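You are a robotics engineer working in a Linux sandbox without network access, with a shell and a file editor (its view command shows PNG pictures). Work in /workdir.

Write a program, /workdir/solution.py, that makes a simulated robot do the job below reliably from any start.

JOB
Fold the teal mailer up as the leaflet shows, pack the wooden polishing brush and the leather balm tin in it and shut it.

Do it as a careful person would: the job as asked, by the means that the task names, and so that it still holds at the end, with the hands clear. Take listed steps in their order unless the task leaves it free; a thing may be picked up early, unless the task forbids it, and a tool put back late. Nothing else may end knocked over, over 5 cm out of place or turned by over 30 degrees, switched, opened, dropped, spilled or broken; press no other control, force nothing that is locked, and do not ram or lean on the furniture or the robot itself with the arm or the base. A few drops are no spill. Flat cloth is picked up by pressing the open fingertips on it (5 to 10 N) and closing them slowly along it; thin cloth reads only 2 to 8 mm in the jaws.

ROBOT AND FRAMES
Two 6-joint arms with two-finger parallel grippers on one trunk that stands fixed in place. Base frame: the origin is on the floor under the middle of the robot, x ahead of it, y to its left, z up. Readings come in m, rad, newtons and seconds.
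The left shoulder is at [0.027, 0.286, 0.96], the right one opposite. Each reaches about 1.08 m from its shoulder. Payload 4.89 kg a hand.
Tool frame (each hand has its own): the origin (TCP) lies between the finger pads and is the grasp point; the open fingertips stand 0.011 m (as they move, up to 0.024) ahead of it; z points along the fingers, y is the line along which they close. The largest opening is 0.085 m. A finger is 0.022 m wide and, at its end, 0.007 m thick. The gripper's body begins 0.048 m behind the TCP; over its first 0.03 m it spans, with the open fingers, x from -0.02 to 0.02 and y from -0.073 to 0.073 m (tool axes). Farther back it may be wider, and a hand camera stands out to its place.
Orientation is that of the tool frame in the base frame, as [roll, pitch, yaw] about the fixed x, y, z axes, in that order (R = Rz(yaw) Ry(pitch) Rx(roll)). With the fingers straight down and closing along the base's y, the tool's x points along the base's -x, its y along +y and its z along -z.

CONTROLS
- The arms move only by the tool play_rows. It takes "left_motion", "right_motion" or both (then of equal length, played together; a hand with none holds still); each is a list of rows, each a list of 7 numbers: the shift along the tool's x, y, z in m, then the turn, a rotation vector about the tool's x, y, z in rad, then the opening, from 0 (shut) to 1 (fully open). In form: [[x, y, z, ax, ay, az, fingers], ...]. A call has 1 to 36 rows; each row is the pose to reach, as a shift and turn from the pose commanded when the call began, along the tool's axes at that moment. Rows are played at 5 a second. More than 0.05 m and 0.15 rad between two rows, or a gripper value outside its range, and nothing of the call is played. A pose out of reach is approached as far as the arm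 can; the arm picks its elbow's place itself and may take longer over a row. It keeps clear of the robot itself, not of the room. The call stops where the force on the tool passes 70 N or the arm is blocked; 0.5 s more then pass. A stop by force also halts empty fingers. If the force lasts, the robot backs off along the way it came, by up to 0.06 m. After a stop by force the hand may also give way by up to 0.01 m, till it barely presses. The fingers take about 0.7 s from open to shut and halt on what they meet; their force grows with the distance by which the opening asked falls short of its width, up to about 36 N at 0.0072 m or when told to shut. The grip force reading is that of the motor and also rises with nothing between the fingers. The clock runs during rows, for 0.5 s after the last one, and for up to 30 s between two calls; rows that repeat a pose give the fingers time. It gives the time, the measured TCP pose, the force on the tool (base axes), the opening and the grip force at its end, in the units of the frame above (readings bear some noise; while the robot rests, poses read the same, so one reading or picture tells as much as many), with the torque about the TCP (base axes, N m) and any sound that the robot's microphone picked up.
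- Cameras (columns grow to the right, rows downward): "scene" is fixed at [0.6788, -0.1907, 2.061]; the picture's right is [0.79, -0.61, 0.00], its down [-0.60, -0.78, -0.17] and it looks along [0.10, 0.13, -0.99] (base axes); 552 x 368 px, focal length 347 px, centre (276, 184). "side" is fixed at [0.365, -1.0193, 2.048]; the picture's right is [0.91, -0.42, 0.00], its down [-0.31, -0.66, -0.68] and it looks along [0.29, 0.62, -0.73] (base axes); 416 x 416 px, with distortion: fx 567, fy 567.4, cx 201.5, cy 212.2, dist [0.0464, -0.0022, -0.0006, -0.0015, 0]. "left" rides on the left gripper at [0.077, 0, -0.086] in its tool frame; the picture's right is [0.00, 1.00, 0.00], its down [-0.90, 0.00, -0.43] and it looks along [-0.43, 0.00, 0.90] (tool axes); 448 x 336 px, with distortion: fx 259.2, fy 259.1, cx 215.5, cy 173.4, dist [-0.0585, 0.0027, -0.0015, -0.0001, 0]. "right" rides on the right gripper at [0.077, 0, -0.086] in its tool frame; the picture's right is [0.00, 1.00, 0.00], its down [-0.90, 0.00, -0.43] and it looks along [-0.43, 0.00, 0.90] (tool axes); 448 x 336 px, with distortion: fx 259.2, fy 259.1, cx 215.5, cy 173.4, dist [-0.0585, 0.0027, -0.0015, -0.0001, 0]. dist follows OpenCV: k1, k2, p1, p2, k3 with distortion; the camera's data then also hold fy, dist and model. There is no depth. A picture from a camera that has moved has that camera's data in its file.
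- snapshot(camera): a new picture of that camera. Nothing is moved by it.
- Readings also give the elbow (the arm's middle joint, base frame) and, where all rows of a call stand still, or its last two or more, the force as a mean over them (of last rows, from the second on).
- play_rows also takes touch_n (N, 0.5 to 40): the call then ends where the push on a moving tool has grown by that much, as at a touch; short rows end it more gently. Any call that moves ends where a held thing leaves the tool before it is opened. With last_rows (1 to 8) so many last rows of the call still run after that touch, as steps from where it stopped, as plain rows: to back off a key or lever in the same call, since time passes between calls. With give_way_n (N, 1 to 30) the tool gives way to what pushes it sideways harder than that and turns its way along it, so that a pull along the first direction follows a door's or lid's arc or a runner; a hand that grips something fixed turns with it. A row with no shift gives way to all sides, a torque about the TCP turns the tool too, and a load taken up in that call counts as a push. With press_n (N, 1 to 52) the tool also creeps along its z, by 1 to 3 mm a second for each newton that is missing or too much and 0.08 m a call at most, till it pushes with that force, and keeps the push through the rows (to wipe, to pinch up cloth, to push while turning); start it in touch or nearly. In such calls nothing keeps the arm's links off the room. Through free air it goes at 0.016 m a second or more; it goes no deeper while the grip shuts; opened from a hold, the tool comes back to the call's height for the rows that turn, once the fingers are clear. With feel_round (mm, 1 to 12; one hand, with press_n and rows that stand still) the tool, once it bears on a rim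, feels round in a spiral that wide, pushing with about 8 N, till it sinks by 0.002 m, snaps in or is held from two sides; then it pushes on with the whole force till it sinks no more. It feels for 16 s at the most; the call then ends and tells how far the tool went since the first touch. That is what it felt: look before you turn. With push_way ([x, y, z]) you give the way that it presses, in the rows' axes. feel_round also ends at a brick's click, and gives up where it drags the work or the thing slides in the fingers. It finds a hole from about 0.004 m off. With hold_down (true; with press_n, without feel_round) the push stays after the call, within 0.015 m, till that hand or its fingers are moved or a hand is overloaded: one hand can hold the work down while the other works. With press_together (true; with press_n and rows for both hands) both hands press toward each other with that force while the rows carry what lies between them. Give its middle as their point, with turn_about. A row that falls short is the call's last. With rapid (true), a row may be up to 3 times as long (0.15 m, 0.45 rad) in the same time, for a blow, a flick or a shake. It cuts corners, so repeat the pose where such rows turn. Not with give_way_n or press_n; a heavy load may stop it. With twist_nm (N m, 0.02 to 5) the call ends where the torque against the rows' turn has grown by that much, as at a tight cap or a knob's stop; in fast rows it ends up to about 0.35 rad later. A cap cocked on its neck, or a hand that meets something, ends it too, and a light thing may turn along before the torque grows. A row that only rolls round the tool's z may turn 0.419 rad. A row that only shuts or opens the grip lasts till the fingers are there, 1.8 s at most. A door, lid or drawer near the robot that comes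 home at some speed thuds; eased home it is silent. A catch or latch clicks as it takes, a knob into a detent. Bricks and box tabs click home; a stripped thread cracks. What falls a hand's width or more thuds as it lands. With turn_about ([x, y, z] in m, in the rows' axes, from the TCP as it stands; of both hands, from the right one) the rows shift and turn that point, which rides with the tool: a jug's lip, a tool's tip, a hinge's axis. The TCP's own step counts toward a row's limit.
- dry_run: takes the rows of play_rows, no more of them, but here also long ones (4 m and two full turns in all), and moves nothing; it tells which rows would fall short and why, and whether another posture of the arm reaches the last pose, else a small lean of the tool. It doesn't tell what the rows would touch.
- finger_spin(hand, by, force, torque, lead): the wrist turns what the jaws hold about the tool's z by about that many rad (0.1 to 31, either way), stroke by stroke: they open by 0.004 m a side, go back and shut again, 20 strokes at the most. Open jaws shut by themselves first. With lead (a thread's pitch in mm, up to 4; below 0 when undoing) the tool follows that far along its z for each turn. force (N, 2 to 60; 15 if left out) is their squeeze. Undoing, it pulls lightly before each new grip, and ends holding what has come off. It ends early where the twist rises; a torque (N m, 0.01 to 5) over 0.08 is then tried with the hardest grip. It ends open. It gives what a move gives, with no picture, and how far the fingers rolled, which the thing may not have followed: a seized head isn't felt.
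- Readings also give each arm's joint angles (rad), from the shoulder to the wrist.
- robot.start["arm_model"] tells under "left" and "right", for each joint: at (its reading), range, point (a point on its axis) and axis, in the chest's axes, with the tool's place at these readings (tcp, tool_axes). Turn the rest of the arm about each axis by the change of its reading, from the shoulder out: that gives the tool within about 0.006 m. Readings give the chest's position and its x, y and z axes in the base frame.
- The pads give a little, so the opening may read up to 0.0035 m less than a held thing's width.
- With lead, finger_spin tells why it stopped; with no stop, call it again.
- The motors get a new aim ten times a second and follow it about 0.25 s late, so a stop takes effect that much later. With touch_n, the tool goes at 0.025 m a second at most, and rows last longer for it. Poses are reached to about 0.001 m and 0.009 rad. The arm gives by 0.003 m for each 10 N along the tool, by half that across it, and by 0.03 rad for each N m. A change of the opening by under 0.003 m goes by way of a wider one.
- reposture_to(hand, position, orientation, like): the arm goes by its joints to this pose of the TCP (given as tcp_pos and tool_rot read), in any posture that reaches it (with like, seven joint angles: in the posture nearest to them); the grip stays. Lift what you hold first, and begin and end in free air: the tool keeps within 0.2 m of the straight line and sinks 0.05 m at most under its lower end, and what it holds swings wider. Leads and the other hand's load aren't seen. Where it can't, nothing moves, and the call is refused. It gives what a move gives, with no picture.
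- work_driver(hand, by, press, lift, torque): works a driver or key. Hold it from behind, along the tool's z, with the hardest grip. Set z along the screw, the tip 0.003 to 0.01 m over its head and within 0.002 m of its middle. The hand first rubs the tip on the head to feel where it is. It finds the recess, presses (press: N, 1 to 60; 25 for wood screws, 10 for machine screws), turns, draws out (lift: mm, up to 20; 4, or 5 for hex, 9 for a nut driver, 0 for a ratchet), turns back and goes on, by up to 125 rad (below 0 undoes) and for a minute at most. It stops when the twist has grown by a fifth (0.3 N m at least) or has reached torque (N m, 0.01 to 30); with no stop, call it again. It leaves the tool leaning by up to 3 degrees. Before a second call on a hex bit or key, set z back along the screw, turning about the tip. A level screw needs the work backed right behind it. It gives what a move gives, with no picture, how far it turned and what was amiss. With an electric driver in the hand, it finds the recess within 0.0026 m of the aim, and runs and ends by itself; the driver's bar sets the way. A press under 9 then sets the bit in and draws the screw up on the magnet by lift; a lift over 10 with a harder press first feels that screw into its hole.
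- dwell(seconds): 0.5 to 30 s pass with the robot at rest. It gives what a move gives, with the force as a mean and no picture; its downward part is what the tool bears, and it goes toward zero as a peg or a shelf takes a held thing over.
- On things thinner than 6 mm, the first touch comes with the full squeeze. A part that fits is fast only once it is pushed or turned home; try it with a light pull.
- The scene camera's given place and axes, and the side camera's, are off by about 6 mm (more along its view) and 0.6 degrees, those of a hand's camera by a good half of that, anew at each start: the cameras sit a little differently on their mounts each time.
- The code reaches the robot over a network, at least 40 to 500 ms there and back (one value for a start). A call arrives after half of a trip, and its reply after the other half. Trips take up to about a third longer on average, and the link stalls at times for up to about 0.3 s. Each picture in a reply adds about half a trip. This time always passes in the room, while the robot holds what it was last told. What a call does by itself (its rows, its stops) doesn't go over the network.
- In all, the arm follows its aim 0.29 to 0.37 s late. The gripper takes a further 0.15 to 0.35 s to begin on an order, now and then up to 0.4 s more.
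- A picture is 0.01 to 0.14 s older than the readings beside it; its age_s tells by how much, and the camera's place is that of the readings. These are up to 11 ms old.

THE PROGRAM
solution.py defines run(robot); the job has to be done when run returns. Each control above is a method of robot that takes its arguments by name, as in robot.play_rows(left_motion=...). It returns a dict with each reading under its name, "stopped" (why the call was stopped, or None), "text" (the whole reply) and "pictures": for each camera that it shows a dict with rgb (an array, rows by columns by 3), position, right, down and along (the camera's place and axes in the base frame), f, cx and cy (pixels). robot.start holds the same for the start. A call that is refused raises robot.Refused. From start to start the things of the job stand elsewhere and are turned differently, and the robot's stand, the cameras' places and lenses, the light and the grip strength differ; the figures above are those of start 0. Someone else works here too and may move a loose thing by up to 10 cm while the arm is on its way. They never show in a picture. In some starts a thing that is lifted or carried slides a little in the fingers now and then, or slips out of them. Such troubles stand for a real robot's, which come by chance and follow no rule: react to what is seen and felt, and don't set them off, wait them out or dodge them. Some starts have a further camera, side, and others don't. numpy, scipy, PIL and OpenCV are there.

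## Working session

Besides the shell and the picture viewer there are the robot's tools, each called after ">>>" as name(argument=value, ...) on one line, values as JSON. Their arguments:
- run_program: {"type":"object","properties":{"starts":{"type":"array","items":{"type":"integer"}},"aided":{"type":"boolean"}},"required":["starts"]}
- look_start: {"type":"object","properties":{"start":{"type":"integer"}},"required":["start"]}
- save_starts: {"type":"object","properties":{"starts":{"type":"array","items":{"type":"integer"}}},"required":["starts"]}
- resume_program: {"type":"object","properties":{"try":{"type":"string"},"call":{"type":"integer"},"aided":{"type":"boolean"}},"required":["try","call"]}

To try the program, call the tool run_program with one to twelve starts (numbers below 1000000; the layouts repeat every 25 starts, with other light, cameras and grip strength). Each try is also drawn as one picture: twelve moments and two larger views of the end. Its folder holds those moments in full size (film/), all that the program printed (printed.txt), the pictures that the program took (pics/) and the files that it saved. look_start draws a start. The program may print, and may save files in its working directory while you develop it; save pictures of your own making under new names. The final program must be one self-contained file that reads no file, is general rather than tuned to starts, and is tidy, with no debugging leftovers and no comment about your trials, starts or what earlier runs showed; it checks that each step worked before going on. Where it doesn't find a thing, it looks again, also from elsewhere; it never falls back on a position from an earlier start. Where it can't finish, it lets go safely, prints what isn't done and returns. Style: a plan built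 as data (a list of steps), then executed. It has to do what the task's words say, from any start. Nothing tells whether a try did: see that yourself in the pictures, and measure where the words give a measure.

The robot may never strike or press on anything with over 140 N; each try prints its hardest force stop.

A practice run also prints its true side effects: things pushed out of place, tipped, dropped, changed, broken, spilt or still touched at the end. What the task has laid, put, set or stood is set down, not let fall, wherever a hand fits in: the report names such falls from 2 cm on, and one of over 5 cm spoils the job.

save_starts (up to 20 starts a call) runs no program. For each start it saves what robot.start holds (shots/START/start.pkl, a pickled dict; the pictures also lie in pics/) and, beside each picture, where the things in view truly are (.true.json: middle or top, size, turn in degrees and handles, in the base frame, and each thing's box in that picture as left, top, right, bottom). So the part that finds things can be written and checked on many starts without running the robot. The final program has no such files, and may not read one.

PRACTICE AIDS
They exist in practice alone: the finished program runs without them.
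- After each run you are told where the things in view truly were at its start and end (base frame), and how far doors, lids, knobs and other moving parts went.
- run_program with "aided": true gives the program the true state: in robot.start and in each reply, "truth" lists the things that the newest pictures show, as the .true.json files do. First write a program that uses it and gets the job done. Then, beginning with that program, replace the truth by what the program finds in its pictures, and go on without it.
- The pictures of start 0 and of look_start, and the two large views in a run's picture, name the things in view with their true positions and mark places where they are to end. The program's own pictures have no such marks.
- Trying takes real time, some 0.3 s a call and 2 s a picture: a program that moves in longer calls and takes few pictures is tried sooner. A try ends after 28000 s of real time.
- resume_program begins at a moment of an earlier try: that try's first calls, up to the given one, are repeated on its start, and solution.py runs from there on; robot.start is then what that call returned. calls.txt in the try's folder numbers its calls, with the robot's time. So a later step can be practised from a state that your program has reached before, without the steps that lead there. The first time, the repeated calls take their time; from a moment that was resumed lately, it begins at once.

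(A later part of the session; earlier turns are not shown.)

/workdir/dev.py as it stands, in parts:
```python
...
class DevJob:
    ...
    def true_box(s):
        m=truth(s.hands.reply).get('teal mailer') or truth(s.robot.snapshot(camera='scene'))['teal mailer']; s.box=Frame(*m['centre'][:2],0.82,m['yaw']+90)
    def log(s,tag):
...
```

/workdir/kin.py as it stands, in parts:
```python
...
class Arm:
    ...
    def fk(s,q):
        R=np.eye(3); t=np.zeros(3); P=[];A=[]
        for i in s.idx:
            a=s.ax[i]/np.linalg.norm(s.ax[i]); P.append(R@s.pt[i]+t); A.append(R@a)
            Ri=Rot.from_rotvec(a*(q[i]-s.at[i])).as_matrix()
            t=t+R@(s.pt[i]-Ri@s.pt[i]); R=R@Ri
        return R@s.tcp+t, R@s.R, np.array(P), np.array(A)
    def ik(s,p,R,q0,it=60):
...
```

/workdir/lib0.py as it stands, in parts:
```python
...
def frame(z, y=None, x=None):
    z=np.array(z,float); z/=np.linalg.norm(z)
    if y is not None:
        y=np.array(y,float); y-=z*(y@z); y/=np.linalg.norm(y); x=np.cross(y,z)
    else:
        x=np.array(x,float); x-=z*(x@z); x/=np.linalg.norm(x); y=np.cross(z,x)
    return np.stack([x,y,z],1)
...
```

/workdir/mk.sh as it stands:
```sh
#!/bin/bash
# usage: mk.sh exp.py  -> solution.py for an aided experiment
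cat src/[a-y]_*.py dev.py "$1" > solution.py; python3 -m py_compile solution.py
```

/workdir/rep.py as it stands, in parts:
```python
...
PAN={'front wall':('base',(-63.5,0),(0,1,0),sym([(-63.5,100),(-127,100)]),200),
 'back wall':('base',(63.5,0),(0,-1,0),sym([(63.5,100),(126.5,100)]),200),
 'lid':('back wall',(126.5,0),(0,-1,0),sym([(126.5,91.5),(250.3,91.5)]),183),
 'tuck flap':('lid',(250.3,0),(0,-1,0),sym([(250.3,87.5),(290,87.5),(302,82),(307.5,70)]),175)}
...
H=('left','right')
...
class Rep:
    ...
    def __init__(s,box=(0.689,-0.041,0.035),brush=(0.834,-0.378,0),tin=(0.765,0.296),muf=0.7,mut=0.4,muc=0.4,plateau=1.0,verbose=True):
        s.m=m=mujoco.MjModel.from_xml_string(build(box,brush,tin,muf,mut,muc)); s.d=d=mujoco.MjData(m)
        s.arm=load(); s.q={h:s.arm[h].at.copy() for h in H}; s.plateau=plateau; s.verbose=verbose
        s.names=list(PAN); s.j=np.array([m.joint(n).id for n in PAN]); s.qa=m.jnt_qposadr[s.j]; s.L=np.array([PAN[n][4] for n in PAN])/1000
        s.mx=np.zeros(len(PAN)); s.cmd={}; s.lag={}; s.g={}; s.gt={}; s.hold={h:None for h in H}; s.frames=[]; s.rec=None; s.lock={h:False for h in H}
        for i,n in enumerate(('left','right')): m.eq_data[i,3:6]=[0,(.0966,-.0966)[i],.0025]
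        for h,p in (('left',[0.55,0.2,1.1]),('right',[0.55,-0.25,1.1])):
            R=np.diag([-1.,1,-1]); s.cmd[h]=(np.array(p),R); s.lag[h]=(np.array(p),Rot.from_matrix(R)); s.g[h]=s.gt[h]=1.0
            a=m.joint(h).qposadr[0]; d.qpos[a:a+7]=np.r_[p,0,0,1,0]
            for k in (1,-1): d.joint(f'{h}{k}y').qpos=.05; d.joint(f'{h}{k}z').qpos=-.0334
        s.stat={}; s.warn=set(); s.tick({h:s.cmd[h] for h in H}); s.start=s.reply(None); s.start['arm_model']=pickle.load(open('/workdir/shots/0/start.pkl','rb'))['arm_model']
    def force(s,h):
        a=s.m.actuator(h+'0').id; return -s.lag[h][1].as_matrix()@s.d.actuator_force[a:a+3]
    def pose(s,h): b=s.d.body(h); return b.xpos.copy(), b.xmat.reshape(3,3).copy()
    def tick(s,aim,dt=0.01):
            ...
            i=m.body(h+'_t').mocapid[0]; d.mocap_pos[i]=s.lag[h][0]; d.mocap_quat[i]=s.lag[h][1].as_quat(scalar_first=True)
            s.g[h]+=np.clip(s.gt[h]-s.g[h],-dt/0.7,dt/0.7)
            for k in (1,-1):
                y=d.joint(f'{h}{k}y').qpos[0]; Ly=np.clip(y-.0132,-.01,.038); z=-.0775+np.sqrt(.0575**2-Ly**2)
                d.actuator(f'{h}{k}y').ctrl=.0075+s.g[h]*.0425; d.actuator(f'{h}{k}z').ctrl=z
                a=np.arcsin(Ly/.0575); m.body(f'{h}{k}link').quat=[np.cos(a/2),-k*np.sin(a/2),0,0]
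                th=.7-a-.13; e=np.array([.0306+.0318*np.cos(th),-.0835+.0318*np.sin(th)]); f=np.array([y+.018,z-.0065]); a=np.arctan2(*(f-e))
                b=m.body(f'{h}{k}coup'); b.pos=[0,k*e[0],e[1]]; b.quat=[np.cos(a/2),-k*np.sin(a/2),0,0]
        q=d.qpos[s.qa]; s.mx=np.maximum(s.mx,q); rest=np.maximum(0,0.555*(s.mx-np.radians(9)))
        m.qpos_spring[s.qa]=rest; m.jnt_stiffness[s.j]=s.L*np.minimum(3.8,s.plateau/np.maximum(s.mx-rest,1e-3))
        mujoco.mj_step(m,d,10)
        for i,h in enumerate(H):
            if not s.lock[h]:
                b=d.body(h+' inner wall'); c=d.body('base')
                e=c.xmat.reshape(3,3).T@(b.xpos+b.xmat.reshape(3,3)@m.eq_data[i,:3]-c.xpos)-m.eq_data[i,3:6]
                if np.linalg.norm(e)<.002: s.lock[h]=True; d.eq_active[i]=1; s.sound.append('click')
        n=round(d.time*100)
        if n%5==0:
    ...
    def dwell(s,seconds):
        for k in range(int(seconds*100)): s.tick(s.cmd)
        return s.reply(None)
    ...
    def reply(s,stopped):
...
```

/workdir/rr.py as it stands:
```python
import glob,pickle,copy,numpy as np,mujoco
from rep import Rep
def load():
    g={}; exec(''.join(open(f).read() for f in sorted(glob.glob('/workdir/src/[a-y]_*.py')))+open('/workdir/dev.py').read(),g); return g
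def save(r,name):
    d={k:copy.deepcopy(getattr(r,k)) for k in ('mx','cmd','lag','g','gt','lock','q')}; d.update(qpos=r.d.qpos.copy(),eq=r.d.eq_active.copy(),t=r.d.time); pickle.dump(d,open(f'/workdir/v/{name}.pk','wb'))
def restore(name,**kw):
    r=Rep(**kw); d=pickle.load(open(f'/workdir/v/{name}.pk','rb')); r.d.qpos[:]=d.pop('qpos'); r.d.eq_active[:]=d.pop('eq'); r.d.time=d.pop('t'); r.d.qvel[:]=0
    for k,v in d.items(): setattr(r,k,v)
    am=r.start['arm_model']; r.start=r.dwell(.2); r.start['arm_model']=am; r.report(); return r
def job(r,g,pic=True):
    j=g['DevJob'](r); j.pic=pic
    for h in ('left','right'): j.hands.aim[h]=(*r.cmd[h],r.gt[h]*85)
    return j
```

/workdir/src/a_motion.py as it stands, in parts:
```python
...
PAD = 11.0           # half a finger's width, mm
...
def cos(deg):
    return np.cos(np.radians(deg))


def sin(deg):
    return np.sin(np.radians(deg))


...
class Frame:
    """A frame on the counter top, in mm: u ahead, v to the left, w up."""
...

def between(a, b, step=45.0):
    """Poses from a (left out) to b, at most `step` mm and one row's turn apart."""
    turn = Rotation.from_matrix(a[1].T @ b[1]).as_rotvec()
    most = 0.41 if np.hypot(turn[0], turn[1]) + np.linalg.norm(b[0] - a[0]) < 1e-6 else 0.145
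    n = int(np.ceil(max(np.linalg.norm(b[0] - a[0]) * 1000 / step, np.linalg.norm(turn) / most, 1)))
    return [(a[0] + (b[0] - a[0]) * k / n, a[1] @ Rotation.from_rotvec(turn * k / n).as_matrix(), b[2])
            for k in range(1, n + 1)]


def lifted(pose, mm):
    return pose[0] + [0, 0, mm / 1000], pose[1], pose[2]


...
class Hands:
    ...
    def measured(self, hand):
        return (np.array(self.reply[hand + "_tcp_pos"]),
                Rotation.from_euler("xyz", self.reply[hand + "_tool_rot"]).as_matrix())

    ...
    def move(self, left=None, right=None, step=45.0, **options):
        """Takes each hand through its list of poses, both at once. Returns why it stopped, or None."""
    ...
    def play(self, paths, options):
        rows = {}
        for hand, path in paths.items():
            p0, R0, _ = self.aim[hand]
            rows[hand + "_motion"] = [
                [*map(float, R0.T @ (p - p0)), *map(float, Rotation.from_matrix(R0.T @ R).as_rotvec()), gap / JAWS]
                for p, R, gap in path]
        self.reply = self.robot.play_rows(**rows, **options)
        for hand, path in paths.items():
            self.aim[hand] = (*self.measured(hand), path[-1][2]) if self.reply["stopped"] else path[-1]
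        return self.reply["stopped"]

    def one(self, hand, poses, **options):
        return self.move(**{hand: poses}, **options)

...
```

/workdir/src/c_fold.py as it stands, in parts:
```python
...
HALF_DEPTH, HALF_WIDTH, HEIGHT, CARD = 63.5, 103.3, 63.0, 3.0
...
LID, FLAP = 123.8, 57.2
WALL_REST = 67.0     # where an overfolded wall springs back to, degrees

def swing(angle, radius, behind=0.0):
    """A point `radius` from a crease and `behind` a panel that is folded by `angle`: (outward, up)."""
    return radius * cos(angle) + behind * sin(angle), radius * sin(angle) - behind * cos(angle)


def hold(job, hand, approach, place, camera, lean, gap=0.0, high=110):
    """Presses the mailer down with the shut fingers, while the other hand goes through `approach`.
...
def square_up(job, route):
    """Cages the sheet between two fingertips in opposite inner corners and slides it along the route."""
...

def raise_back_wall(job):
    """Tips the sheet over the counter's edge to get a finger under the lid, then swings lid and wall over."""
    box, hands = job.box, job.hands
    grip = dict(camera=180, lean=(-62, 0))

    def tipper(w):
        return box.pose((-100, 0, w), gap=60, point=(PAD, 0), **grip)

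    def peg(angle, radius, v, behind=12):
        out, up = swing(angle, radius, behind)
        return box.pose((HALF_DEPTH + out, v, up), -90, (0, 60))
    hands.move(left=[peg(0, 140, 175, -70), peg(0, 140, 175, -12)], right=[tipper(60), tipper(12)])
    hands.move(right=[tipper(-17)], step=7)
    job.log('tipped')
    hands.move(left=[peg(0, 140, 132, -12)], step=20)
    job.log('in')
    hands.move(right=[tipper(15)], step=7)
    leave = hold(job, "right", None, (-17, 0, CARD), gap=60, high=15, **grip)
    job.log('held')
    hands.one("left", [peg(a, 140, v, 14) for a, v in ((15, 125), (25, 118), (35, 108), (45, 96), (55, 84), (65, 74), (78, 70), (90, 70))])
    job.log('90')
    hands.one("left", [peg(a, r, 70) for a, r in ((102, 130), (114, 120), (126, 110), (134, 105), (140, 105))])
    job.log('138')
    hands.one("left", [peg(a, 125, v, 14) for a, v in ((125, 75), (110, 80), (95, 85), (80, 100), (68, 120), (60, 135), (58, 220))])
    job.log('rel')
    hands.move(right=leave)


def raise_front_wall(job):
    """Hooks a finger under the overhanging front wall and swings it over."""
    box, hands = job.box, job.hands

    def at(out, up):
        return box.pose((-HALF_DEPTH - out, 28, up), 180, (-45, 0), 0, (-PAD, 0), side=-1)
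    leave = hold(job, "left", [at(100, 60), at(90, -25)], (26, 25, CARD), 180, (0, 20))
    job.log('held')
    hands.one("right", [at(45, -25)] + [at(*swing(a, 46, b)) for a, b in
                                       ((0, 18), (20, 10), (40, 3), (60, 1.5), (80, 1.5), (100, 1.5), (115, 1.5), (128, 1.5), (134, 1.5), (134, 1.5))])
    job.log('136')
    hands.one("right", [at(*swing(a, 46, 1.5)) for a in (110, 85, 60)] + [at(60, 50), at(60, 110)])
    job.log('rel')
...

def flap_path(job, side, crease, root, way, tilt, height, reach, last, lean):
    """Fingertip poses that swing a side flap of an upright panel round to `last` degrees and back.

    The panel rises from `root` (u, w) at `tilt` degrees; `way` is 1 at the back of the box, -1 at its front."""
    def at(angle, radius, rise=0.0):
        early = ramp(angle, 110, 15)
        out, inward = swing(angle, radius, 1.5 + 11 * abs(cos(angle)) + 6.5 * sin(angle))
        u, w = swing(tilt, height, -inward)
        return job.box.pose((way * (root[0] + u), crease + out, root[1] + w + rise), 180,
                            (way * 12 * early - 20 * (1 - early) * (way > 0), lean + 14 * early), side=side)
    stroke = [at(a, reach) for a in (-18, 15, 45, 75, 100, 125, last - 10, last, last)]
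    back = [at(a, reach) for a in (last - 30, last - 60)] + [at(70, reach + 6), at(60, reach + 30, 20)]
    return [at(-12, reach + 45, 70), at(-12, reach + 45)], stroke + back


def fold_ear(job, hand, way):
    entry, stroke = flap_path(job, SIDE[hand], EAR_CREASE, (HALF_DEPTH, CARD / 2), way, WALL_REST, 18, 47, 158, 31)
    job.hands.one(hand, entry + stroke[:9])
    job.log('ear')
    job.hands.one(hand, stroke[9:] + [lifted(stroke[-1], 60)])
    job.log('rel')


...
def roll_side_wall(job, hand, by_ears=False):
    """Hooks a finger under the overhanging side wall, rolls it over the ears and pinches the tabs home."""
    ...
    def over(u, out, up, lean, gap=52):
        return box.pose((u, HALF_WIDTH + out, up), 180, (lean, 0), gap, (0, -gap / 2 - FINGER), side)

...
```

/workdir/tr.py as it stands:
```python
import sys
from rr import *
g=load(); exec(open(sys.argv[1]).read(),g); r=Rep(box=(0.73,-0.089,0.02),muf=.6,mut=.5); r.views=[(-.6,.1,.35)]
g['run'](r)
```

```bash
cd /workdir && python3 - <<'E'
import re
s=open('rep.py').read()
s=s.replace("rest=np.maximum(0,0.555*(s.mx-np.radians(9)))","s.set=np.maximum(s.set,0.53*(s.mx-np.radians(9))); s.set+=np.maximum(0,.59*q*(q>.3)-s.set)*dt/2.5; rest=s.set")
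s=s.replace("s.mx=np.zeros(len(PAN));","s.mx=np.zeros(len(PAN)); s.set=np.zeros(len(PAN));")
s=s.replace("np.minimum(3.8,s.plateau/np.maximum(s.mx-rest,1e-3))","np.minimum(3.8,s.plateau/np.maximum(.47*s.mx+.08,1e-3))")
open('rep.py','w').write(s)
s=open('rr.py').read().replace("('mx','cmd'","('mx','set','cmd'"); open('rr.py','w').write(s)

s=open('src/a_motion.py').read()
s=s.replace('''        for hand, path in paths.items():
            self.aim[hand] = (*self.measured(hand), path[-1][2]) if self.reply["stopped"] else path[-1]
        return self.reply["stopped"]
''','''        for hand, path in paths.items():
            trust = 1.0 if self.reply["stopped"] else 0.4 * (np.linalg.norm(self.force(hand)) < 2.5)
            self.aim[hand] = blend(path[-1], (*self.measured(hand), path[-1][2]), trust)
        return self.reply["stopped"]

    def wait(self, seconds):
        self.reply = self.robot.dwell(seconds=seconds)
''')
s=s.replace('''def between(a, b, step=45.0):''','''def blend(a, b, share):
    """The pose that lies this share of the way from a to b, with b's opening."""
    turn = Rotation.from_matrix(a[1].T @ b[1]).as_rotvec()
    return a[0] + (b[0] - a[0]) * share, a[1] @ Rotation.from_rotvec(turn * share).as_matrix(), b[2]


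def between(a, b, step=45.0):''')
s=s.replace('''    return [(a[0] + (b[0] - a[0]) * k / n, a[1] @ Rotation.from_rotvec(turn * k / n).as_matrix(), b[2])
            for k in range(1, n + 1)]''','''    return [blend(a, b, k / n) for k in range(1, n + 1)]''')
open('src/a_motion.py','w').write(s)

s=open('src/c_fold.py').read()
s=s.replace("WALL_REST = 67.0     # where an overfolded wall springs back to, degrees","WALL_REST = 78.0     # where an overfolded wall springs back to, degrees\nSETTING = 7.0        # how long a crease is held overfolded so that it takes its set, s")
i=s.index('def raise_back_wall'); k=s.index('def flap_path')
s=s[:i]+'''def raise_back_wall(job):
    """Tips the sheet over the counter's edge to get a finger under the lid, then swings lid and wall over."""
    box, hands = job.box, job.hands
    grip = dict(camera=180, lean=(-60, 0))

    def tipper(w):
        return box.pose((-108, 0, w), gap=60, point=(PAD, 0), **grip)

    def peg(angle, radius, v, lean=60, turn=0, behind=12):
        out, up = swing(angle, radius, behind)
        return box.pose((HALF_DEPTH + out, v, up), -90 - turn, (lean * sin(turn), lean * cos(turn)))
    hands.move(left=[peg(0, 135, 175, behind=-70), peg(0, 135, 175, behind=-12)], right=[tipper(60), tipper(12)])
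    hands.move(right=[tipper(-8)], step=7)
    job.log('tipped')
    hands.move(left=[peg(0, 135, 130, behind=-12)], step=20)
    job.log('in')
    hands.move(right=[tipper(15)], step=7)
    leave = hold(job, "right", None, (-31, 0, CARD), gap=60, high=15, **grip)
    job.log('held')
    stroke = [peg(*p) for p in ((18, 128, 124, 68, 6), (32, 122, 114, 76, 16), (45, 120, 102, 78, 27), (58, 120, 88, 72, 38),
                                (72, 120, 72, 62, 45), (90, 120, 60, 52, 45), (108, 118, 50, 42, 45), (124, 112, 45, 33, 45))]
    hands.one("left", stroke[:4])
    job.log('58')
    hands.one("left", stroke[4:] + [peg(a, 105, 45, 25, 45, 9) for a in (135, 142)])
    job.log('138')
    hands.wait(SETTING)
    job.log('set')
    hands.one("left", stroke[:3:-1] + [peg(64, 120, 130, 62, 30), peg(64, 120, 210, 55, 15)])
    job.log('rel')
    hands.move(right=leave)


def raise_front_wall(job):
    """Hooks a finger under the overhanging front wall and swings it over."""
    box, hands = job.box, job.hands

    def at(out, up):
        return box.pose((-HALF_DEPTH - out, 28, up), 180, (-45, 0), 0, (-PAD, 0), side=-1)
    leave = hold(job, "left", [at(100, 60), at(90, -25)], (12, 45, CARD), 180, (0, 20))
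    job.log('held')
    hands.one("right", [at(45, -25)] + [at(*swing(a, 46, b)) for a, b in
                                       ((0, 18), (20, 10), (40, 3), (60, 1.5), (80, 1.5), (100, 1.5), (115, 1.5), (128, 1.5), (136, 1.5), (142, 1.5))])
    job.log('136')
    hands.wait(SETTING)
    job.log('set')
    hands.one("right", [at(*swing(a, 46, 1.5)) for a in (120, 95, 70)] + [at(50, 50), at(50, 110)])
    job.log('rel')
    return leave


def draw_forward(job, hand, goal):
    """Pulls the mailer by the foot of its front wall with two fingertips, which also sets it square."""
    def at(frame, u, w):
        return frame.pose((u, 0, w), 180, (0, 0), 70, (PAD, 0))
    foot = CARD / 2 - HALF_DEPTH - 1
    job.hands.one(hand, [at(job.box, foot + 16, 110), at(job.box, foot + 16, 20)])
    job.hands.one(hand, [at(job.box, foot + 16, 7), at(job.box, foot, 7), at(goal, foot, 7)], step=8)
    job.box = goal
    job.hands.one(hand, [at(goal, foot + 16, 9), at(goal, foot + 16, 110)])


'''+s[k:]
open('src/c_fold.py','w').write(s)
E
cat > e1.py <<'E'
def run(robot):
    j=DevJob(robot); H=j.hands
    square_up(j,[Frame(0.658,-0.035,.82,0)]); j.log('sq'); j.true_box()
    H.move(right=[j.box.pose((-140,-120,110),180,(-45,0),60)])
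    raise_back_wall(j); j.log('back'); j.true_box()
    H.move(right=[j.box.pose((-140,0,110),180,(-45,0))], left=[j.box.pose((0,220,130),180,(0,15))])
    leave=raise_front_wall(j)
    fold_ear(j,'right',-1); fold_ear(j,'right',1); j.log('rears')
    H.move(left=leave+[j.box.pose((-40,220,120),180,(0,30))]); j.true_box()
    H.move(right=[j.box.pose((-20,140,130),90,(0,15),side=-1)])
    leave=hold(j,'right',None,(0,36,3),90,(0,15)); j.log('held')
    fold_ear(j,'left',-1); fold_ear(j,'left',1); j.log('lears')
    H.move(right=leave,left=[j.box.pose((-110,220,120),180,(-30,0))]); j.true_box()
    draw_forward(j,'right',Frame(0.592+.032,j.box.origin[1],.82,0)); j.log('drawn!'); j.true_box()
    leave=roll_side_wall(j,'left',False); j.log('side!')
    H.move(left=[lifted(H.aim['left'],60)]); H.move(right=leave); j.log('end!')
E
./mk.sh e1.py; (time python3 tr.py e1.py) 2>&1 | tail -n +7 | cut -c1-240
```

```text
tipped t=15 ([-2, 0, 14], 0, 10) F=-5 B=-2 L [0, 0, 0] R [0, 0, 2] w 0 60 
   contacts right pad>front wall:3 | gap 146 
in t=16 ([-2, 0, 13], 0, 9) F=-6 B=-2 L [0, 0, 0] R [0, 0, 2] w -0 60 
   contacts right pad>front wall:3 | gap 297 
held t=20 ([0, 0, 1], 0, 0) B=9 Lid=5 lw=10 L [1, 1, -1] R [0, 0, 45] r[-3, 0, 8] w -0 60 
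   contacts right pad>front wall:2, left foll>left lid wing:1, right pad>base:46 | gap 241 
58 t=22 ([0, 0, 1], 0, 0) B=54 Lid=8 lw=7 L [2, 0, 0] R [0, 0, 45] r[-3, 0, 8] w -0 60 
   contacts right pad>base:47, left foll>left lid wing:2, left pad>left lid wing:3, left pad>lid:3 | gap 200 left arm1 near table left arm3 near table left arm2 near table left out of reach left stretched
138 t=25 ([-1, 0, 1], 0, 0) B=136 Lid=8 lw=7 L [1, 1, 2] R [0, 0, 45] r[-3, 0, 8] w -0 60 
   contacts right pad>base:46, left pad>lid:3 | gap 58 left arm1 near table left arm3 near table left arm2 near table left out of reach left stretched
set t=32 ([-1, 0, 1], 0, 0) B=137 Lid=7 lw=7 L [0, 0, 1] R [0, 0, 45] r[-3, 0, 8] w -0 60 
   contacts right pad>base:45, left pad>lid:2 | gap 58 left arm1 near table left arm3 near table left arm2 near table left out of reach left stretched
rel t=34 ([-1, 0, 1], 0, 0) B=78 lw=7 L [0, 0, 0] R [0, 0, 45] r[-3, 0, 8] w 0 60 
   contacts right pad>base:45, left pad>lid:2 | gap 72 left arm1 near table left arm3 near table left arm2 near table left out of reach left stretched
back t=36 ([-1, 0, 2], 0, 0) B=78 lw=7 L [0, 0, 0] R [0, 0, 0] w 0 60 
   contacts right pad>base:43 | gap 255 left arm1 near table left arm3 near table left arm2 near table left out of reach left stretched
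held t=41 ([0, 0, 1], 0, 0) B=78 lw=7 L [0, 3, 41] R [0, 0, 0] l[0, 3, 12] w -1 0 
   contacts left pad>base:41 | gap 113 left arm1 near table left arm3 near table left arm2 near table left out of reach left stretched
136 t=44 ([0, 0, 1], 0, 0) F=141 B=78 lfe=-3 rfe=-3 lw=7 L [1, 1, 41] R [-9, 0, 8] l[0, 2, 12] r[-3, 0, 2] w -1 0 
   contacts left pad>base:41, right pad>front wall:12 | gap 30 left out of reach
set t=51 ([1, 0, 1], 0, 0) F=140 B=78 lfe=-2 rfe=-2 lw=7 L [1, 0, 41] R [-6, 0, 8] l[0, 2, 12] r[-2, 0, 2] w -1 -0 
   contacts left pad>base:41, right pad>front wall:12 | gap 30 left out of reach
rel t=53 ([1, 0, 1], 0, 0) F=82 B=78 lw=7 L [0, 0, 41] R [0, 0, 0] l[0, 2, 12] w -1 0 
   contacts left pad>base:41, right pad>front wall:10 | gap 31 left out of reach
ear t=57 ([1, 0, 1], 0, 0) F=76 B=78 rfe=157 lw=7 L [0, 0, 41] R [1, -1, 0] l[0, 2, 12] w -1 -0 
   contacts left pad>base:41, right pad>right front ear:2, right foll>right front ear:2 | gap 40 left out of reach
rel t=59 ([1, 0, 1], 0, 0) F=82 B=78 rfe=82 lw=7 L [0, 0, 41] R [0, 0, 0] l[0, 2, 12] w -1 0 
   contacts left pad>base:41, right pad>right front ear:1, right foll>right front ear:1 | gap 63 left out of reach
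ear t=63 ([1, 0, 1], 0, 0) F=82 B=74 rfe=82 rbe=150 lw=7 L [0, 0, 41] R [-1, -1, 1] l[0, 2, 12] w -1 -0 
   contacts left pad>base:41, right pad>right back ear:2, right foll>right back ear:2 | gap 49 left out of reach
rel t=65 ([1, 0, 1], 0, 0) F=82 B=78 rfe=82 rbe=78 lw=7 L [0, 0, 41] R [0, 0, 0] l[0, 2, 12] w -1 0 
   contacts left pad>base:41, right pad>right back ear:1, right foll>right back ear:0 | gap 57 left out of reach
rears t=65 ([1, 0, 1], 0, 0) F=82 B=78 rfe=82 rbe=78 lw=7 L [0, 0, 41] R [0, 0, 0] l[0, 2, 12] w -1 0 
   contacts  | gap 9000 
held t=73 ([0, 0, 1], 0, 0) F=82 B=78 rfe=82 rbe=78 lw=7 L [0, 0, 0] R [0, 1, 44] r[0, -1, 13] w 0 -0 
   contacts left pad>base:39, right pad>base:44 | gap 80 left out of reach
ear t=77 ([0, 0, 1], 0, 0) F=77 B=78 lfe=156 rfe=82 rbe=78 lw=7 L [1, 1, 0] R [0, 0, 44] r[0, -2, 13] w -0 -0 
   contacts right pad>base:44, left pad>left front ear:2, left foll>left front ear:2 | gap 78 left out of reach
rel t=79 ([0, 0, 1], 0, 0) F=83 B=78 lfe=81 rfe=82 rbe=78 lw=7 L [0, 0, 0] R [0, 0, 44] r[0, -2, 13] w 0 -0 
   contacts right pad>base:44, left pad>left front ear:1, left foll>left front ear:0 | gap 81 left out of reach
ear t=83 ([0, 0, 1], 0, 0) F=83 B=73 lfe=81 rfe=82 lbe=151 rbe=78 lw=7 L [-1, 1, 0] R [0, 0, 44] r[0, -2, 13] w -0 0 
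   contacts right pad>base:44, left pad>left back ear:2, left foll>left back ear:2 | gap 73 left out of reach
rel t=85 ([0, 0, 1], 0, 0) F=83 B=78 lfe=81 rfe=82 lbe=79 rbe=78 lw=7 L [0, 0, 0] R [0, 0, 44] r[0, -2, 13] w 0 0 
   contacts right pad>base:44, left pad>left back ear:1, left foll>left back ear:0 | gap 84 left out of reach
lears t=85 ([0, 0, 1], 0, 0) F=83 B=78 lfe=81 rfe=82 lbe=79 rbe=78 lw=7 L [0, 0, 0] R [0, 0, 44] r[0, -2, 13] w 0 0 
   contacts  | gap 9000 
drawn! t=94 ([0, 0, 1], 0, 0) F=83 B=78 lfe=81 rfe=82 lbe=79 rbe=78 lw=7 L [0, 0, 0] R [0, 0, 0] w 0 70 
   contacts right pad>base:42, right link>front wall:0, right pad>front wall:1 | gap 103 left out of reach
held t=98 ([0, 0, 1], 0, 0) F=83 B=78 lfe=81 rfe=82 lbe=79 rbe=78 lw=7 L [0, 0, 0] R [0, 1, 44] r[0, -2, 13] w 0 0 
   contacts right pad>base:45 | gap 106 left out of reach
80 t=101 ([0, 0, 1], 0, 0) F=82 B=77 lfe=88 rfe=82 lbe=88 rbe=78 lo=85 lt=6 li=5 lw=7 L [-1, 1, 0] R [1, 0, 44] r[0, -2, 13] w 52 0 
   contacts right pad>base:45, left pad>left inner wall:2, left foll>left inner wall:6 | gap 142 left out of reach
bent t=102 ([1, 0, 1], 0, 0) F=82 B=78 lfe=95 rfe=82 lbe=93 rbe=78 lo=91 lt=21 li=15 lw=7 L [0, 2, 1] R [1, 0, 44] r[0, -2, 13] w 52 0 
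   contacts right pad>base:45, left foll>left inner wall:3, left coup>left inner wall:8 | gap 94 left out of reach
flat! t=104 ([1, 0, 1], 0, 0) F=82 B=80 lfe=97 rfe=82 lbe=99 rbe=78 lo=91 lt=69 li=21 lw=7 L [0, 1, 3] R [1, -1, 44] r[0, -2, 13] w 52 0 
   contacts right pad>base:45, left foll>left inner wall:3, left pad>left inner wall:3 | gap 19 left out of reach
down! t=106 ([1, 0, 1], 0, 0) F=85 B=85 lfe=89 rfe=82 lbe=89 rbe=78 lo=88 lt=90 li=42 lw=7 L [0, -1, 2] R [0, 0, 44] r[0, -2, 13] w 52 0 
   contacts right pad>base:44, left pad>left inner wall:4 | gap 20 left out of reach
pinch 42 t=107 ([1, 0, 1], 0, 0) F=85 B=85 lfe=89 rfe=82 lbe=89 rbe=78 lo=89 lt=93 li=48 lw=7 L [0, -1, 2] R [0, 0, 44] r[0, -2, 13] w 42 0 
   contacts right pad>base:44, left pad>left inner wall:3, left pad>left outer wall:3 | gap 31 left out of reach
pinch 33 t=108 ([1, 0, 1], 0, 0) F=86 B=85 lfe=89 rfe=82 lbe=89 rbe=78 lo=89 lt=95 li=56 lw=7 L [0, -2, 2] R [0, 0, 44] r[0, -2, 13] w 33 -0 
   contacts right pad>base:44, left pad>left outer wall:3, left pad>left inner wall:3, right coup>lid:0 | gap 34 left out of reach
pinch 24 t=109 ([1, 0, 1], 0, 0) F=86 B=86 lfe=89 rfe=82 lbe=89 rbe=78 lo=89 lt=96 li=66 lw=7 L [0, -2, 1] R [0, 1, 44] r[0, -2, 13] w 24 -0 
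   contacts right pad>base:44, right coup>lid:1, left pad>left inner wall:3, left pad>left outer wall:3 | gap 47 left out of reach
pinch 14 t=111 ([1, 0, 1], 0, 0) F=86 B=86 lfe=89 rfe=82 lbe=89 rbe=78 lo=89 lt=96 li=78 lw=7 L [0, -3, 0] R [0, 1, 44] r[0, -2, 13] w 14 -0 
   contacts right pad>base:44, right coup>lid:1, left pad>left inner wall:3, left pad>left outer wall:4 | gap 53 left out of reach
shut t=112 ([1, 0, 1], 0, 0) F=86 B=86 Lid=-2 lfe=89 rfe=82 lbe=89 rbe=78 lo=90 lt=98 li=82 lw=7 L [0, 1, 0] R [0, 0, 44] r[0, -2, 13] w 9 -0  click
   contacts right pad>base:44, right coup>lid:1, left pad>left inner wall:38, left pad>left outer wall:38 | gap 58 left out of reach
rel t=114 ([1, 0, 1], 0, 0) F=86 B=85 lfe=89 rfe=82 lbe=89 rbe=78 lo=89 lt=95 li=84 lw=7 L [0, 0, 0] R [0, 0, 44] r[0, -2, 13] w 22 -0 
   contacts right pad>base:44, right coup>lid:1, left pad>left outer wall:42, left pad>left inner wall:41 | gap 37 left out of reach
side! t=114 ([1, 0, 1], 0, 0) F=86 B=85 lfe=89 rfe=82 lbe=89 rbe=78 lo=89 lt=95 li=84 lw=7 L [0, 0, 0] R [0, 0, 44] r[0, -2, 13] w 22 -0 
   contacts  | gap 9000 
end! t=116 ([1, 0, 1], 0, 0) F=86 B=85 lfe=89 rfe=82 lbe=89 rbe=78 lo=89 lt=94 li=85 lw=7 L [0, 0, 0] R [0, 0, 0] w 22 0 
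   contacts right pad>base:44, right coup>lid:1 | gap 0 left out of reach

real	0m53.772s
user	0m53.381s
sys	0m0.189s
```

```bash
cd /workdir && cat kin.py && cat > t6.py <<'E'
from rr import *
import kin
g=load(); globals().update(g); A=kin.load()['left']
box=Frame(.665,-.035,.82,0)
def peg(angle, radius, v, lean=60, turn=0, behind=12):
    out, up = swing(angle, radius, behind)
    return box.pose((HALF_DEPTH + out, v, up), -90 - turn, (lean * sin(turn), lean * cos(turn)))
def chk(P):
    q=A.at.copy(); p,R=A.fk(q)[:2]; cur=(p,R,0)
    for name,x in P:
        for y in between(cur,x): q,e=A.ik(y[0],y[1],q,it=30)
        cur=x; _,_,Pp,Ax=A.fk(q); print(name,round(e,4),q.round(2),'z',[round(k[2],2) for k in Pp])
for L in ([(0,135,175,60,0,-12),(18, 128, 124, 68, 6), (32, 122, 114, 76, 16), (45, 120, 102, 78, 27), (58, 120, 88, 72, 38),(72, 120, 72, 62, 45), (90, 120, 60, 52, 45)],
 [(0,135,175,60,0,-12),(18, 125, 124, 64, 3), (32, 118, 116, 68, 9), (45, 115, 106, 68, 17), (58, 115, 94, 66, 26),(72, 115, 80, 58, 36), (90, 118, 65, 48, 45)]):
    chk([(l,peg(*l)) for l in L]); print()
E
python3 t6.py
```

```text
import numpy as np, pickle
from scipy.spatial.transform import Rotation as Rot
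class Arm:
    def __init__(s, m, chest=(0,0,0.96)):
        s.at=np.array(m['at']); s.rng=np.array(m['range']); s.pt=np.array(m['point'])+chest; s.ax=np.array(m['axis'])
        s.tcp=np.array(m['tcp'])+chest; s.R=np.array(m['tool_axes']).T
        s.idx=[0,1,3,4,5,6]
    def fk(s,q):
        R=np.eye(3); t=np.zeros(3); P=[];A=[]
        for i in s.idx:
            a=s.ax[i]/np.linalg.norm(s.ax[i]); P.append(R@s.pt[i]+t); A.append(R@a)
            Ri=Rot.from_rotvec(a*(q[i]-s.at[i])).as_matrix()
            t=t+R@(s.pt[i]-Ri@s.pt[i]); R=R@Ri
        return R@s.tcp+t, R@s.R, np.array(P), np.array(A)
    def ik(s,p,R,q0,it=60):
        q=np.array(q0,float)
        for _ in range(it):
            p1,R1,P,A=s.fk(q)
            e=np.r_[p-p1,0.3*Rot.from_matrix(R@R1.T).as_rotvec()]
            if np.linalg.norm(e)<1e-5: break
            J=np.r_[np.cross(A,p1-P).T,0.3*A.T]
            d=J.T@np.linalg.solve(J@J.T+1e-5*np.eye(6),e)
            d*=min(1,0.3/np.abs(d).max())
            q[s.idx]+=d; q=np.clip(q,s.rng[:,0],s.rng[:,1])
        return q,np.linalg.norm(e)
def load():
    d=pickle.load(open('/workdir/shots/0/start.pkl','rb'))
    return {h:Arm(d['arm_model'][h]) for h in ('left','right')}
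(0, 135, 175, 60, 0, -12) 0.0 [-0.11  1.01  0.    1.1   1.93  0.53  1.36] z [np.float64(0.96), np.float64(0.96), np.float64(1.19), np.float64(0.98), np.float64(0.98), np.float64(0.92)]
(18, 128, 124, 68, 6) 0.0 [-0.06  1.07  0.    0.98  1.66  0.42  1.15] z [np.float64(0.96), np.float64(0.96), np.float64(1.17), np.float64(0.99), np.float64(0.99), np.float64(0.91)]
(32, 122, 114, 76, 16) 0.0 [-0.05  1.23  0.    0.56  0.88  0.41  0.62] z [np.float64(0.96), np.float64(0.96), np.float64(1.1), np.float64(1.02), np.float64(1.02), np.float64(0.91)]
(45, 120, 102, 78, 27) 0.3557 [-0.02  1.82  0.    0.03 -0.16  0.52  0.38] z [np.float64(0.96), np.float64(0.96), np.float64(0.85), np.float64(0.74), np.float64(0.74), np.float64(0.67)]
(58, 120, 88, 72, 38) 0.6556 [ 0.    1.95  0.    0.03 -1.15  0.6   0.43] z [np.float64(0.96), np.float64(0.96), np.float64(0.8), np.float64(0.64), np.float64(0.64), np.float64(0.7)]
(72, 120, 72, 62, 45) 0.7118 [ 0.02  1.95  0.    0.03 -1.15  0.66  0.55] z [np.float64(0.96), np.float64(0.96), np.float64(0.8), np.float64(0.64), np.float64(0.64), np.float64(0.7)]
(90, 120, 60, 52, 45) 0.7674 [ 0.05  1.95  0.    0.03 -1.15  0.72  0.69] z [np.float64(0.96), np.float64(0.96), np.float64(0.8), np.float64(0.64), np.float64(0.64), np.float64(0.71)]

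(0, 135, 175, 60, 0, -12) 0.0 [-0.11  1.01  0.    1.1   1.93  0.53  1.36] z [np.float64(0.96), np.float64(0.96), np.float64(1.19), np.float64(0.98), np.float64(0.98), np.float64(0.92)]
(18, 125, 124, 64, 3) 0.0 [-0.05  1.02  0.    1.08  1.89  0.46  1.34] z [np.float64(0.96), np.float64(0.96), np.float64(1.18), np.float64(0.98), np.float64(0.98), np.float64(0.92)]
(32, 118, 116, 68, 9) 0.0 [-0.05  1.02  0.    0.98  1.54  0.43  1.06] z [np.float64(0.96), np.float64(0.96), np.float64(1.18), np.float64(1.02), np.float64(1.02), np.float64(0.93)]
(45, 115, 106, 68, 17) 0.0 [-0.03  1.07  0.    0.79  1.19  0.5   0.84] z [np.float64(0.96), np.float64(0.96), np.float64(1.16), np.float64(1.05), np.float64(1.05), np.float64(0.96)]
(58, 115, 94, 66, 26) 0.0 [0.01 1.14 0.   0.55 0.93 0.6  0.71] z [np.float64(0.96), np.float64(0.96), np.float64(1.14), np.float64(1.09), np.float64(1.09), np.float64(0.98)]
(72, 115, 80, 58, 36) 0.0 [0.07 1.17 0.   0.39 0.85 0.77 0.7 ] z [np.float64(0.96), np.float64(0.96), np.float64(1.13), np.float64(1.13), np.float64(1.13), np.float64(1.01)]
(90, 118, 65, 48, 45) 0.0 [0.14 1.07 0.   0.49 0.97 0.94 0.73] z [np.float64(0.96), np.float64(0.96), np.float64(1.17), np.float64(1.17), np.float64(1.17), np.float64(1.05)]
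```

```bash
cd /workdir && python3 - <<'E'
s=open('src/c_fold.py').read()
i=s.index('    stroke = [peg(*p) for p in ((18'); k=s.index("    job.log('138')")
s=s[:i]+'''    stroke = [peg(*p) for p in ((18, 125, 122, 64, 3), (32, 118, 113, 68, 8), (45, 115, 101, 68, 13), (58, 115, 88, 64, 18),
                                (72, 115, 77, 57, 23), (90, 118, 68, 48, 30), (108, 118, 58, 40, 38), (124, 112, 50, 33, 45))]
    hands.one("left", stroke[:4])
    job.log('58')
    hands.one("left", stroke[4:] + [peg(a, 105, 45, 25, 45, 9) for a in (135, 143)])
'''+s[k:]
s=s.replace("[peg(64, 120, 130, 62, 30), peg(64, 120, 210, 55, 15)]","[peg(66, 115, 130, 55, 15), peg(66, 115, 210, 50, 5)]")
s=s.replace("(128, 1.5), (136, 1.5), (142, 1.5))","(128, 1.5), (136, 1.5), (140, 1.5))")
open('src/c_fold.py','w').write(s)
E
./mk.sh e1.py; (time python3 tr.py e1.py) 2>&1 | tail -n +7 | cut -c1-240 | sed -n '5,14p;40,80p'
```

```text
held t=20 ([0, 0, 1], 0, 0) B=9 Lid=5 lw=10 L [1, 1, -1] R [0, 0, 45] r[-3, 0, 8] w -0 60 
   contacts right pad>front wall:2, left foll>left lid wing:1, right pad>base:46 | gap 241 
58 t=21 ([0, 0, 1], 0, 0) B=55 Lid=9 lw=23 L [2, 2, 0] R [0, -1, 45] r[-3, 0, 8] w -0 60 
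   contacts right pad>base:47, left foll>left lid wing:3, left pad>left lid wing:5, left pad>lid:1, left coup>left lid wing:2 | gap 193 
138 t=24 ([-1, -1, 1], 0, 0) B=137 Lid=9 lw=12 L [1, 1, 2] R [0, 0, 45] r[-3, 0, 8] w -0 60 
   contacts right pad>base:47, left foll>left lid wing:3, left coup>left lid wing:2, left foll>lid:2, left pad>lid:2 | gap 57 
set t=31 ([-1, 0, 1], 0, 0) B=137 Lid=8 lw=12 L [1, 0, 1] R [0, 0, 45] r[-3, 0, 8] w -0 60 
   contacts right pad>base:49, left pad>lid:2 | gap 57 
rel t=34 ([-1, 0, 1], 0, 0) B=78 lw=12 L [0, 0, 0] R [0, 0, 45] r[-3, 0, 8] w 0 60 
   contacts right pad>base:45, left pad>lid:2, left foll>lid:1 | gap 78 
   contacts right pad>base:44, left pad>left front ear:1, left foll>left front ear:1 | gap 81 
ear t=82 ([0, 0, 1], 0, 0) F=81 B=73 lfe=81 rfe=82 lbe=151 rbe=78 lw=12 L [-1, 1, 0] R [0, 0, 44] r[0, -2, 13] w -0 0 
   contacts right pad>base:44, left pad>left back ear:2, left foll>left back ear:2 | gap 73 
rel t=84 ([0, 0, 1], 0, 0) F=81 B=78 lfe=81 rfe=82 lbe=79 rbe=78 lw=12 L [0, 0, 0] R [0, 0, 44] r[0, -2, 13] w 0 0 
   contacts right pad>base:44, left pad>left back ear:1, left foll>left back ear:0 | gap 84 
lears t=84 ([0, 0, 1], 0, 0) F=81 B=78 lfe=81 rfe=82 lbe=79 rbe=78 lw=12 L [0, 0, 0] R [0, 0, 44] r[0, -2, 13] w 0 0 
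   contacts  | gap 9000 
drawn! t=93 ([0, 0, 1], 0, 0) F=81 B=78 lfe=81 rfe=82 lbe=79 rbe=78 lw=12 L [0, 0, 0] R [0, 0, 0] w 0 70 
   contacts right pad>base:42, right link>front wall:0, right pad>front wall:2 | gap 103 
held t=98 ([0, 0, 1], 0, 0) F=81 B=78 lfe=81 rfe=82 lbe=79 rbe=78 lw=12 L [0, 0, 0] R [0, 1, 44] r[0, -2, 13] w 0 0 
   contacts right pad>base:44 | gap 106 
80 t=100 ([0, 0, 1], 0, 0) F=80 B=77 lfe=88 rfe=82 lbe=88 rbe=78 lo=85 lt=6 li=5 lw=12 L [-1, 1, 0] R [1, 0, 44] r[0, -2, 13] w 52 0 
   contacts right pad>base:45, left pad>left inner wall:2, left foll>left inner wall:6 | gap 142 
bent t=102 ([1, 0, 1], 0, 0) F=81 B=78 lfe=96 rfe=82 lbe=95 rbe=78 lo=91 lt=21 li=15 lw=12 L [0, 2, 1] R [1, 0, 44] r[0, -2, 13] w 52 0 
   contacts right pad>base:45, left foll>left inner wall:3, left coup>left inner wall:7 | gap 94 
flat! t=103 ([1, 0, 1], 0, 0) F=80 B=80 lfe=101 rfe=82 lbe=101 rbe=78 lo=92 lt=67 li=22 lw=12 L [0, 1, 3] R [1, -1, 44] r[0, -2, 13] w 52 0 
   contacts right pad>base:44, left foll>left inner wall:3, left pad>left inner wall:4 | gap 54 
down! t=105 ([1, 0, 1], 0, 0) F=82 B=82 lfe=89 rfe=82 lbe=89 rbe=78 lo=88 lt=72 li=62 lw=12 L [0, -1, 2] R [0, 0, 44] r[0, -2, 13] w 52 0 
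   contacts right pad>base:44, left pad>left inner wall:4 | gap 53 
pinch 42 t=106 ([1, 0, 1], 0, 0) F=83 B=83 lfe=89 rfe=82 lbe=89 rbe=78 lo=88 lt=75 li=67 lw=12 L [0, 0, 2] R [0, 0, 44] r[0, -2, 13] w 42 0 
   contacts right pad>base:44, left pad>left inner wall:2, left pad>left outer wall:2 | gap 53 
pinch 33 t=107 ([1, 0, 1], 0, 0) F=84 B=84 lfe=89 rfe=82 lbe=89 rbe=78 lo=88 lt=79 li=73 lw=12 L [0, -1, 2] R [0, 0, 44] r[0, -2, 13] w 33 0 
   contacts right pad>base:44, left pad>left outer wall:3, left pad>left inner wall:3 | gap 55 
pinch 24 t=109 ([1, 0, 1], 0, 0) F=84 B=84 lfe=89 rfe=82 lbe=89 rbe=78 lo=89 lt=83 li=80 lw=12 L [0, -2, 1] R [0, 0, 44] r[0, -2, 13] w 24 0 
   contacts right pad>base:44, left pad>left outer wall:4, left pad>left inner wall:3 | gap 62 
pinch 14 t=110 ([1, 0, 1], 0, 0) F=84 B=84 lfe=89 rfe=82 lbe=89 rbe=78 lo=89 lt=85 li=90 lw=12 L [0, -3, 0] R [0, 1, 44] r[0, -2, 13] w 14 0 
   contacts right pad>base:44, left pad>left inner wall:3, left pad>left outer wall:4 | gap 65 
shut t=111 ([1, 0, 1], 0, 0) F=85 B=85 lfe=89 rfe=82 lbe=89 rbe=78 lo=90 lt=85 li=96 lw=12 L [0, 1, 0] R [0, 0, 44] r[0, -2, 13] w 8 0  click
   contacts right pad>base:44, left pad>left inner wall:41, left pad>left outer wall:42 | gap 69 
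rel t=113 ([1, 0, 1], 0, 0) F=85 B=85 lfe=89 rfe=82 lbe=89 rbe=78 lo=89 lt=87 li=92 lw=12 L [0, 0, 0] R [0, 0, 44] r[0, -2, 13] w 22 0 
   contacts right pad>base:44, left pad>left outer wall:37, left pad>left inner wall:34 | gap 66 
side! t=113 ([1, 0, 1], 0, 0) F=85 B=85 lfe=89 rfe=82 lbe=89 rbe=78 lo=89 lt=87 li=92 lw=12 L [0, 0, 0] R [0, 0, 44] r[0, -2, 13] w 22 0 
   contacts  | gap 9000 
end! t=115 ([1, 0, 1], 0, 0) F=85 B=85 lfe=89 rfe=82 lbe=89 rbe=78 lo=89 lt=87 li=92 lw=12 L [0, 0, 0] R [0, 0, 0] w 22 0 
   contacts right pad>base:44 | gap 68 

real	0m47.881s
user	0m47.890s
sys	0m0.098s
```

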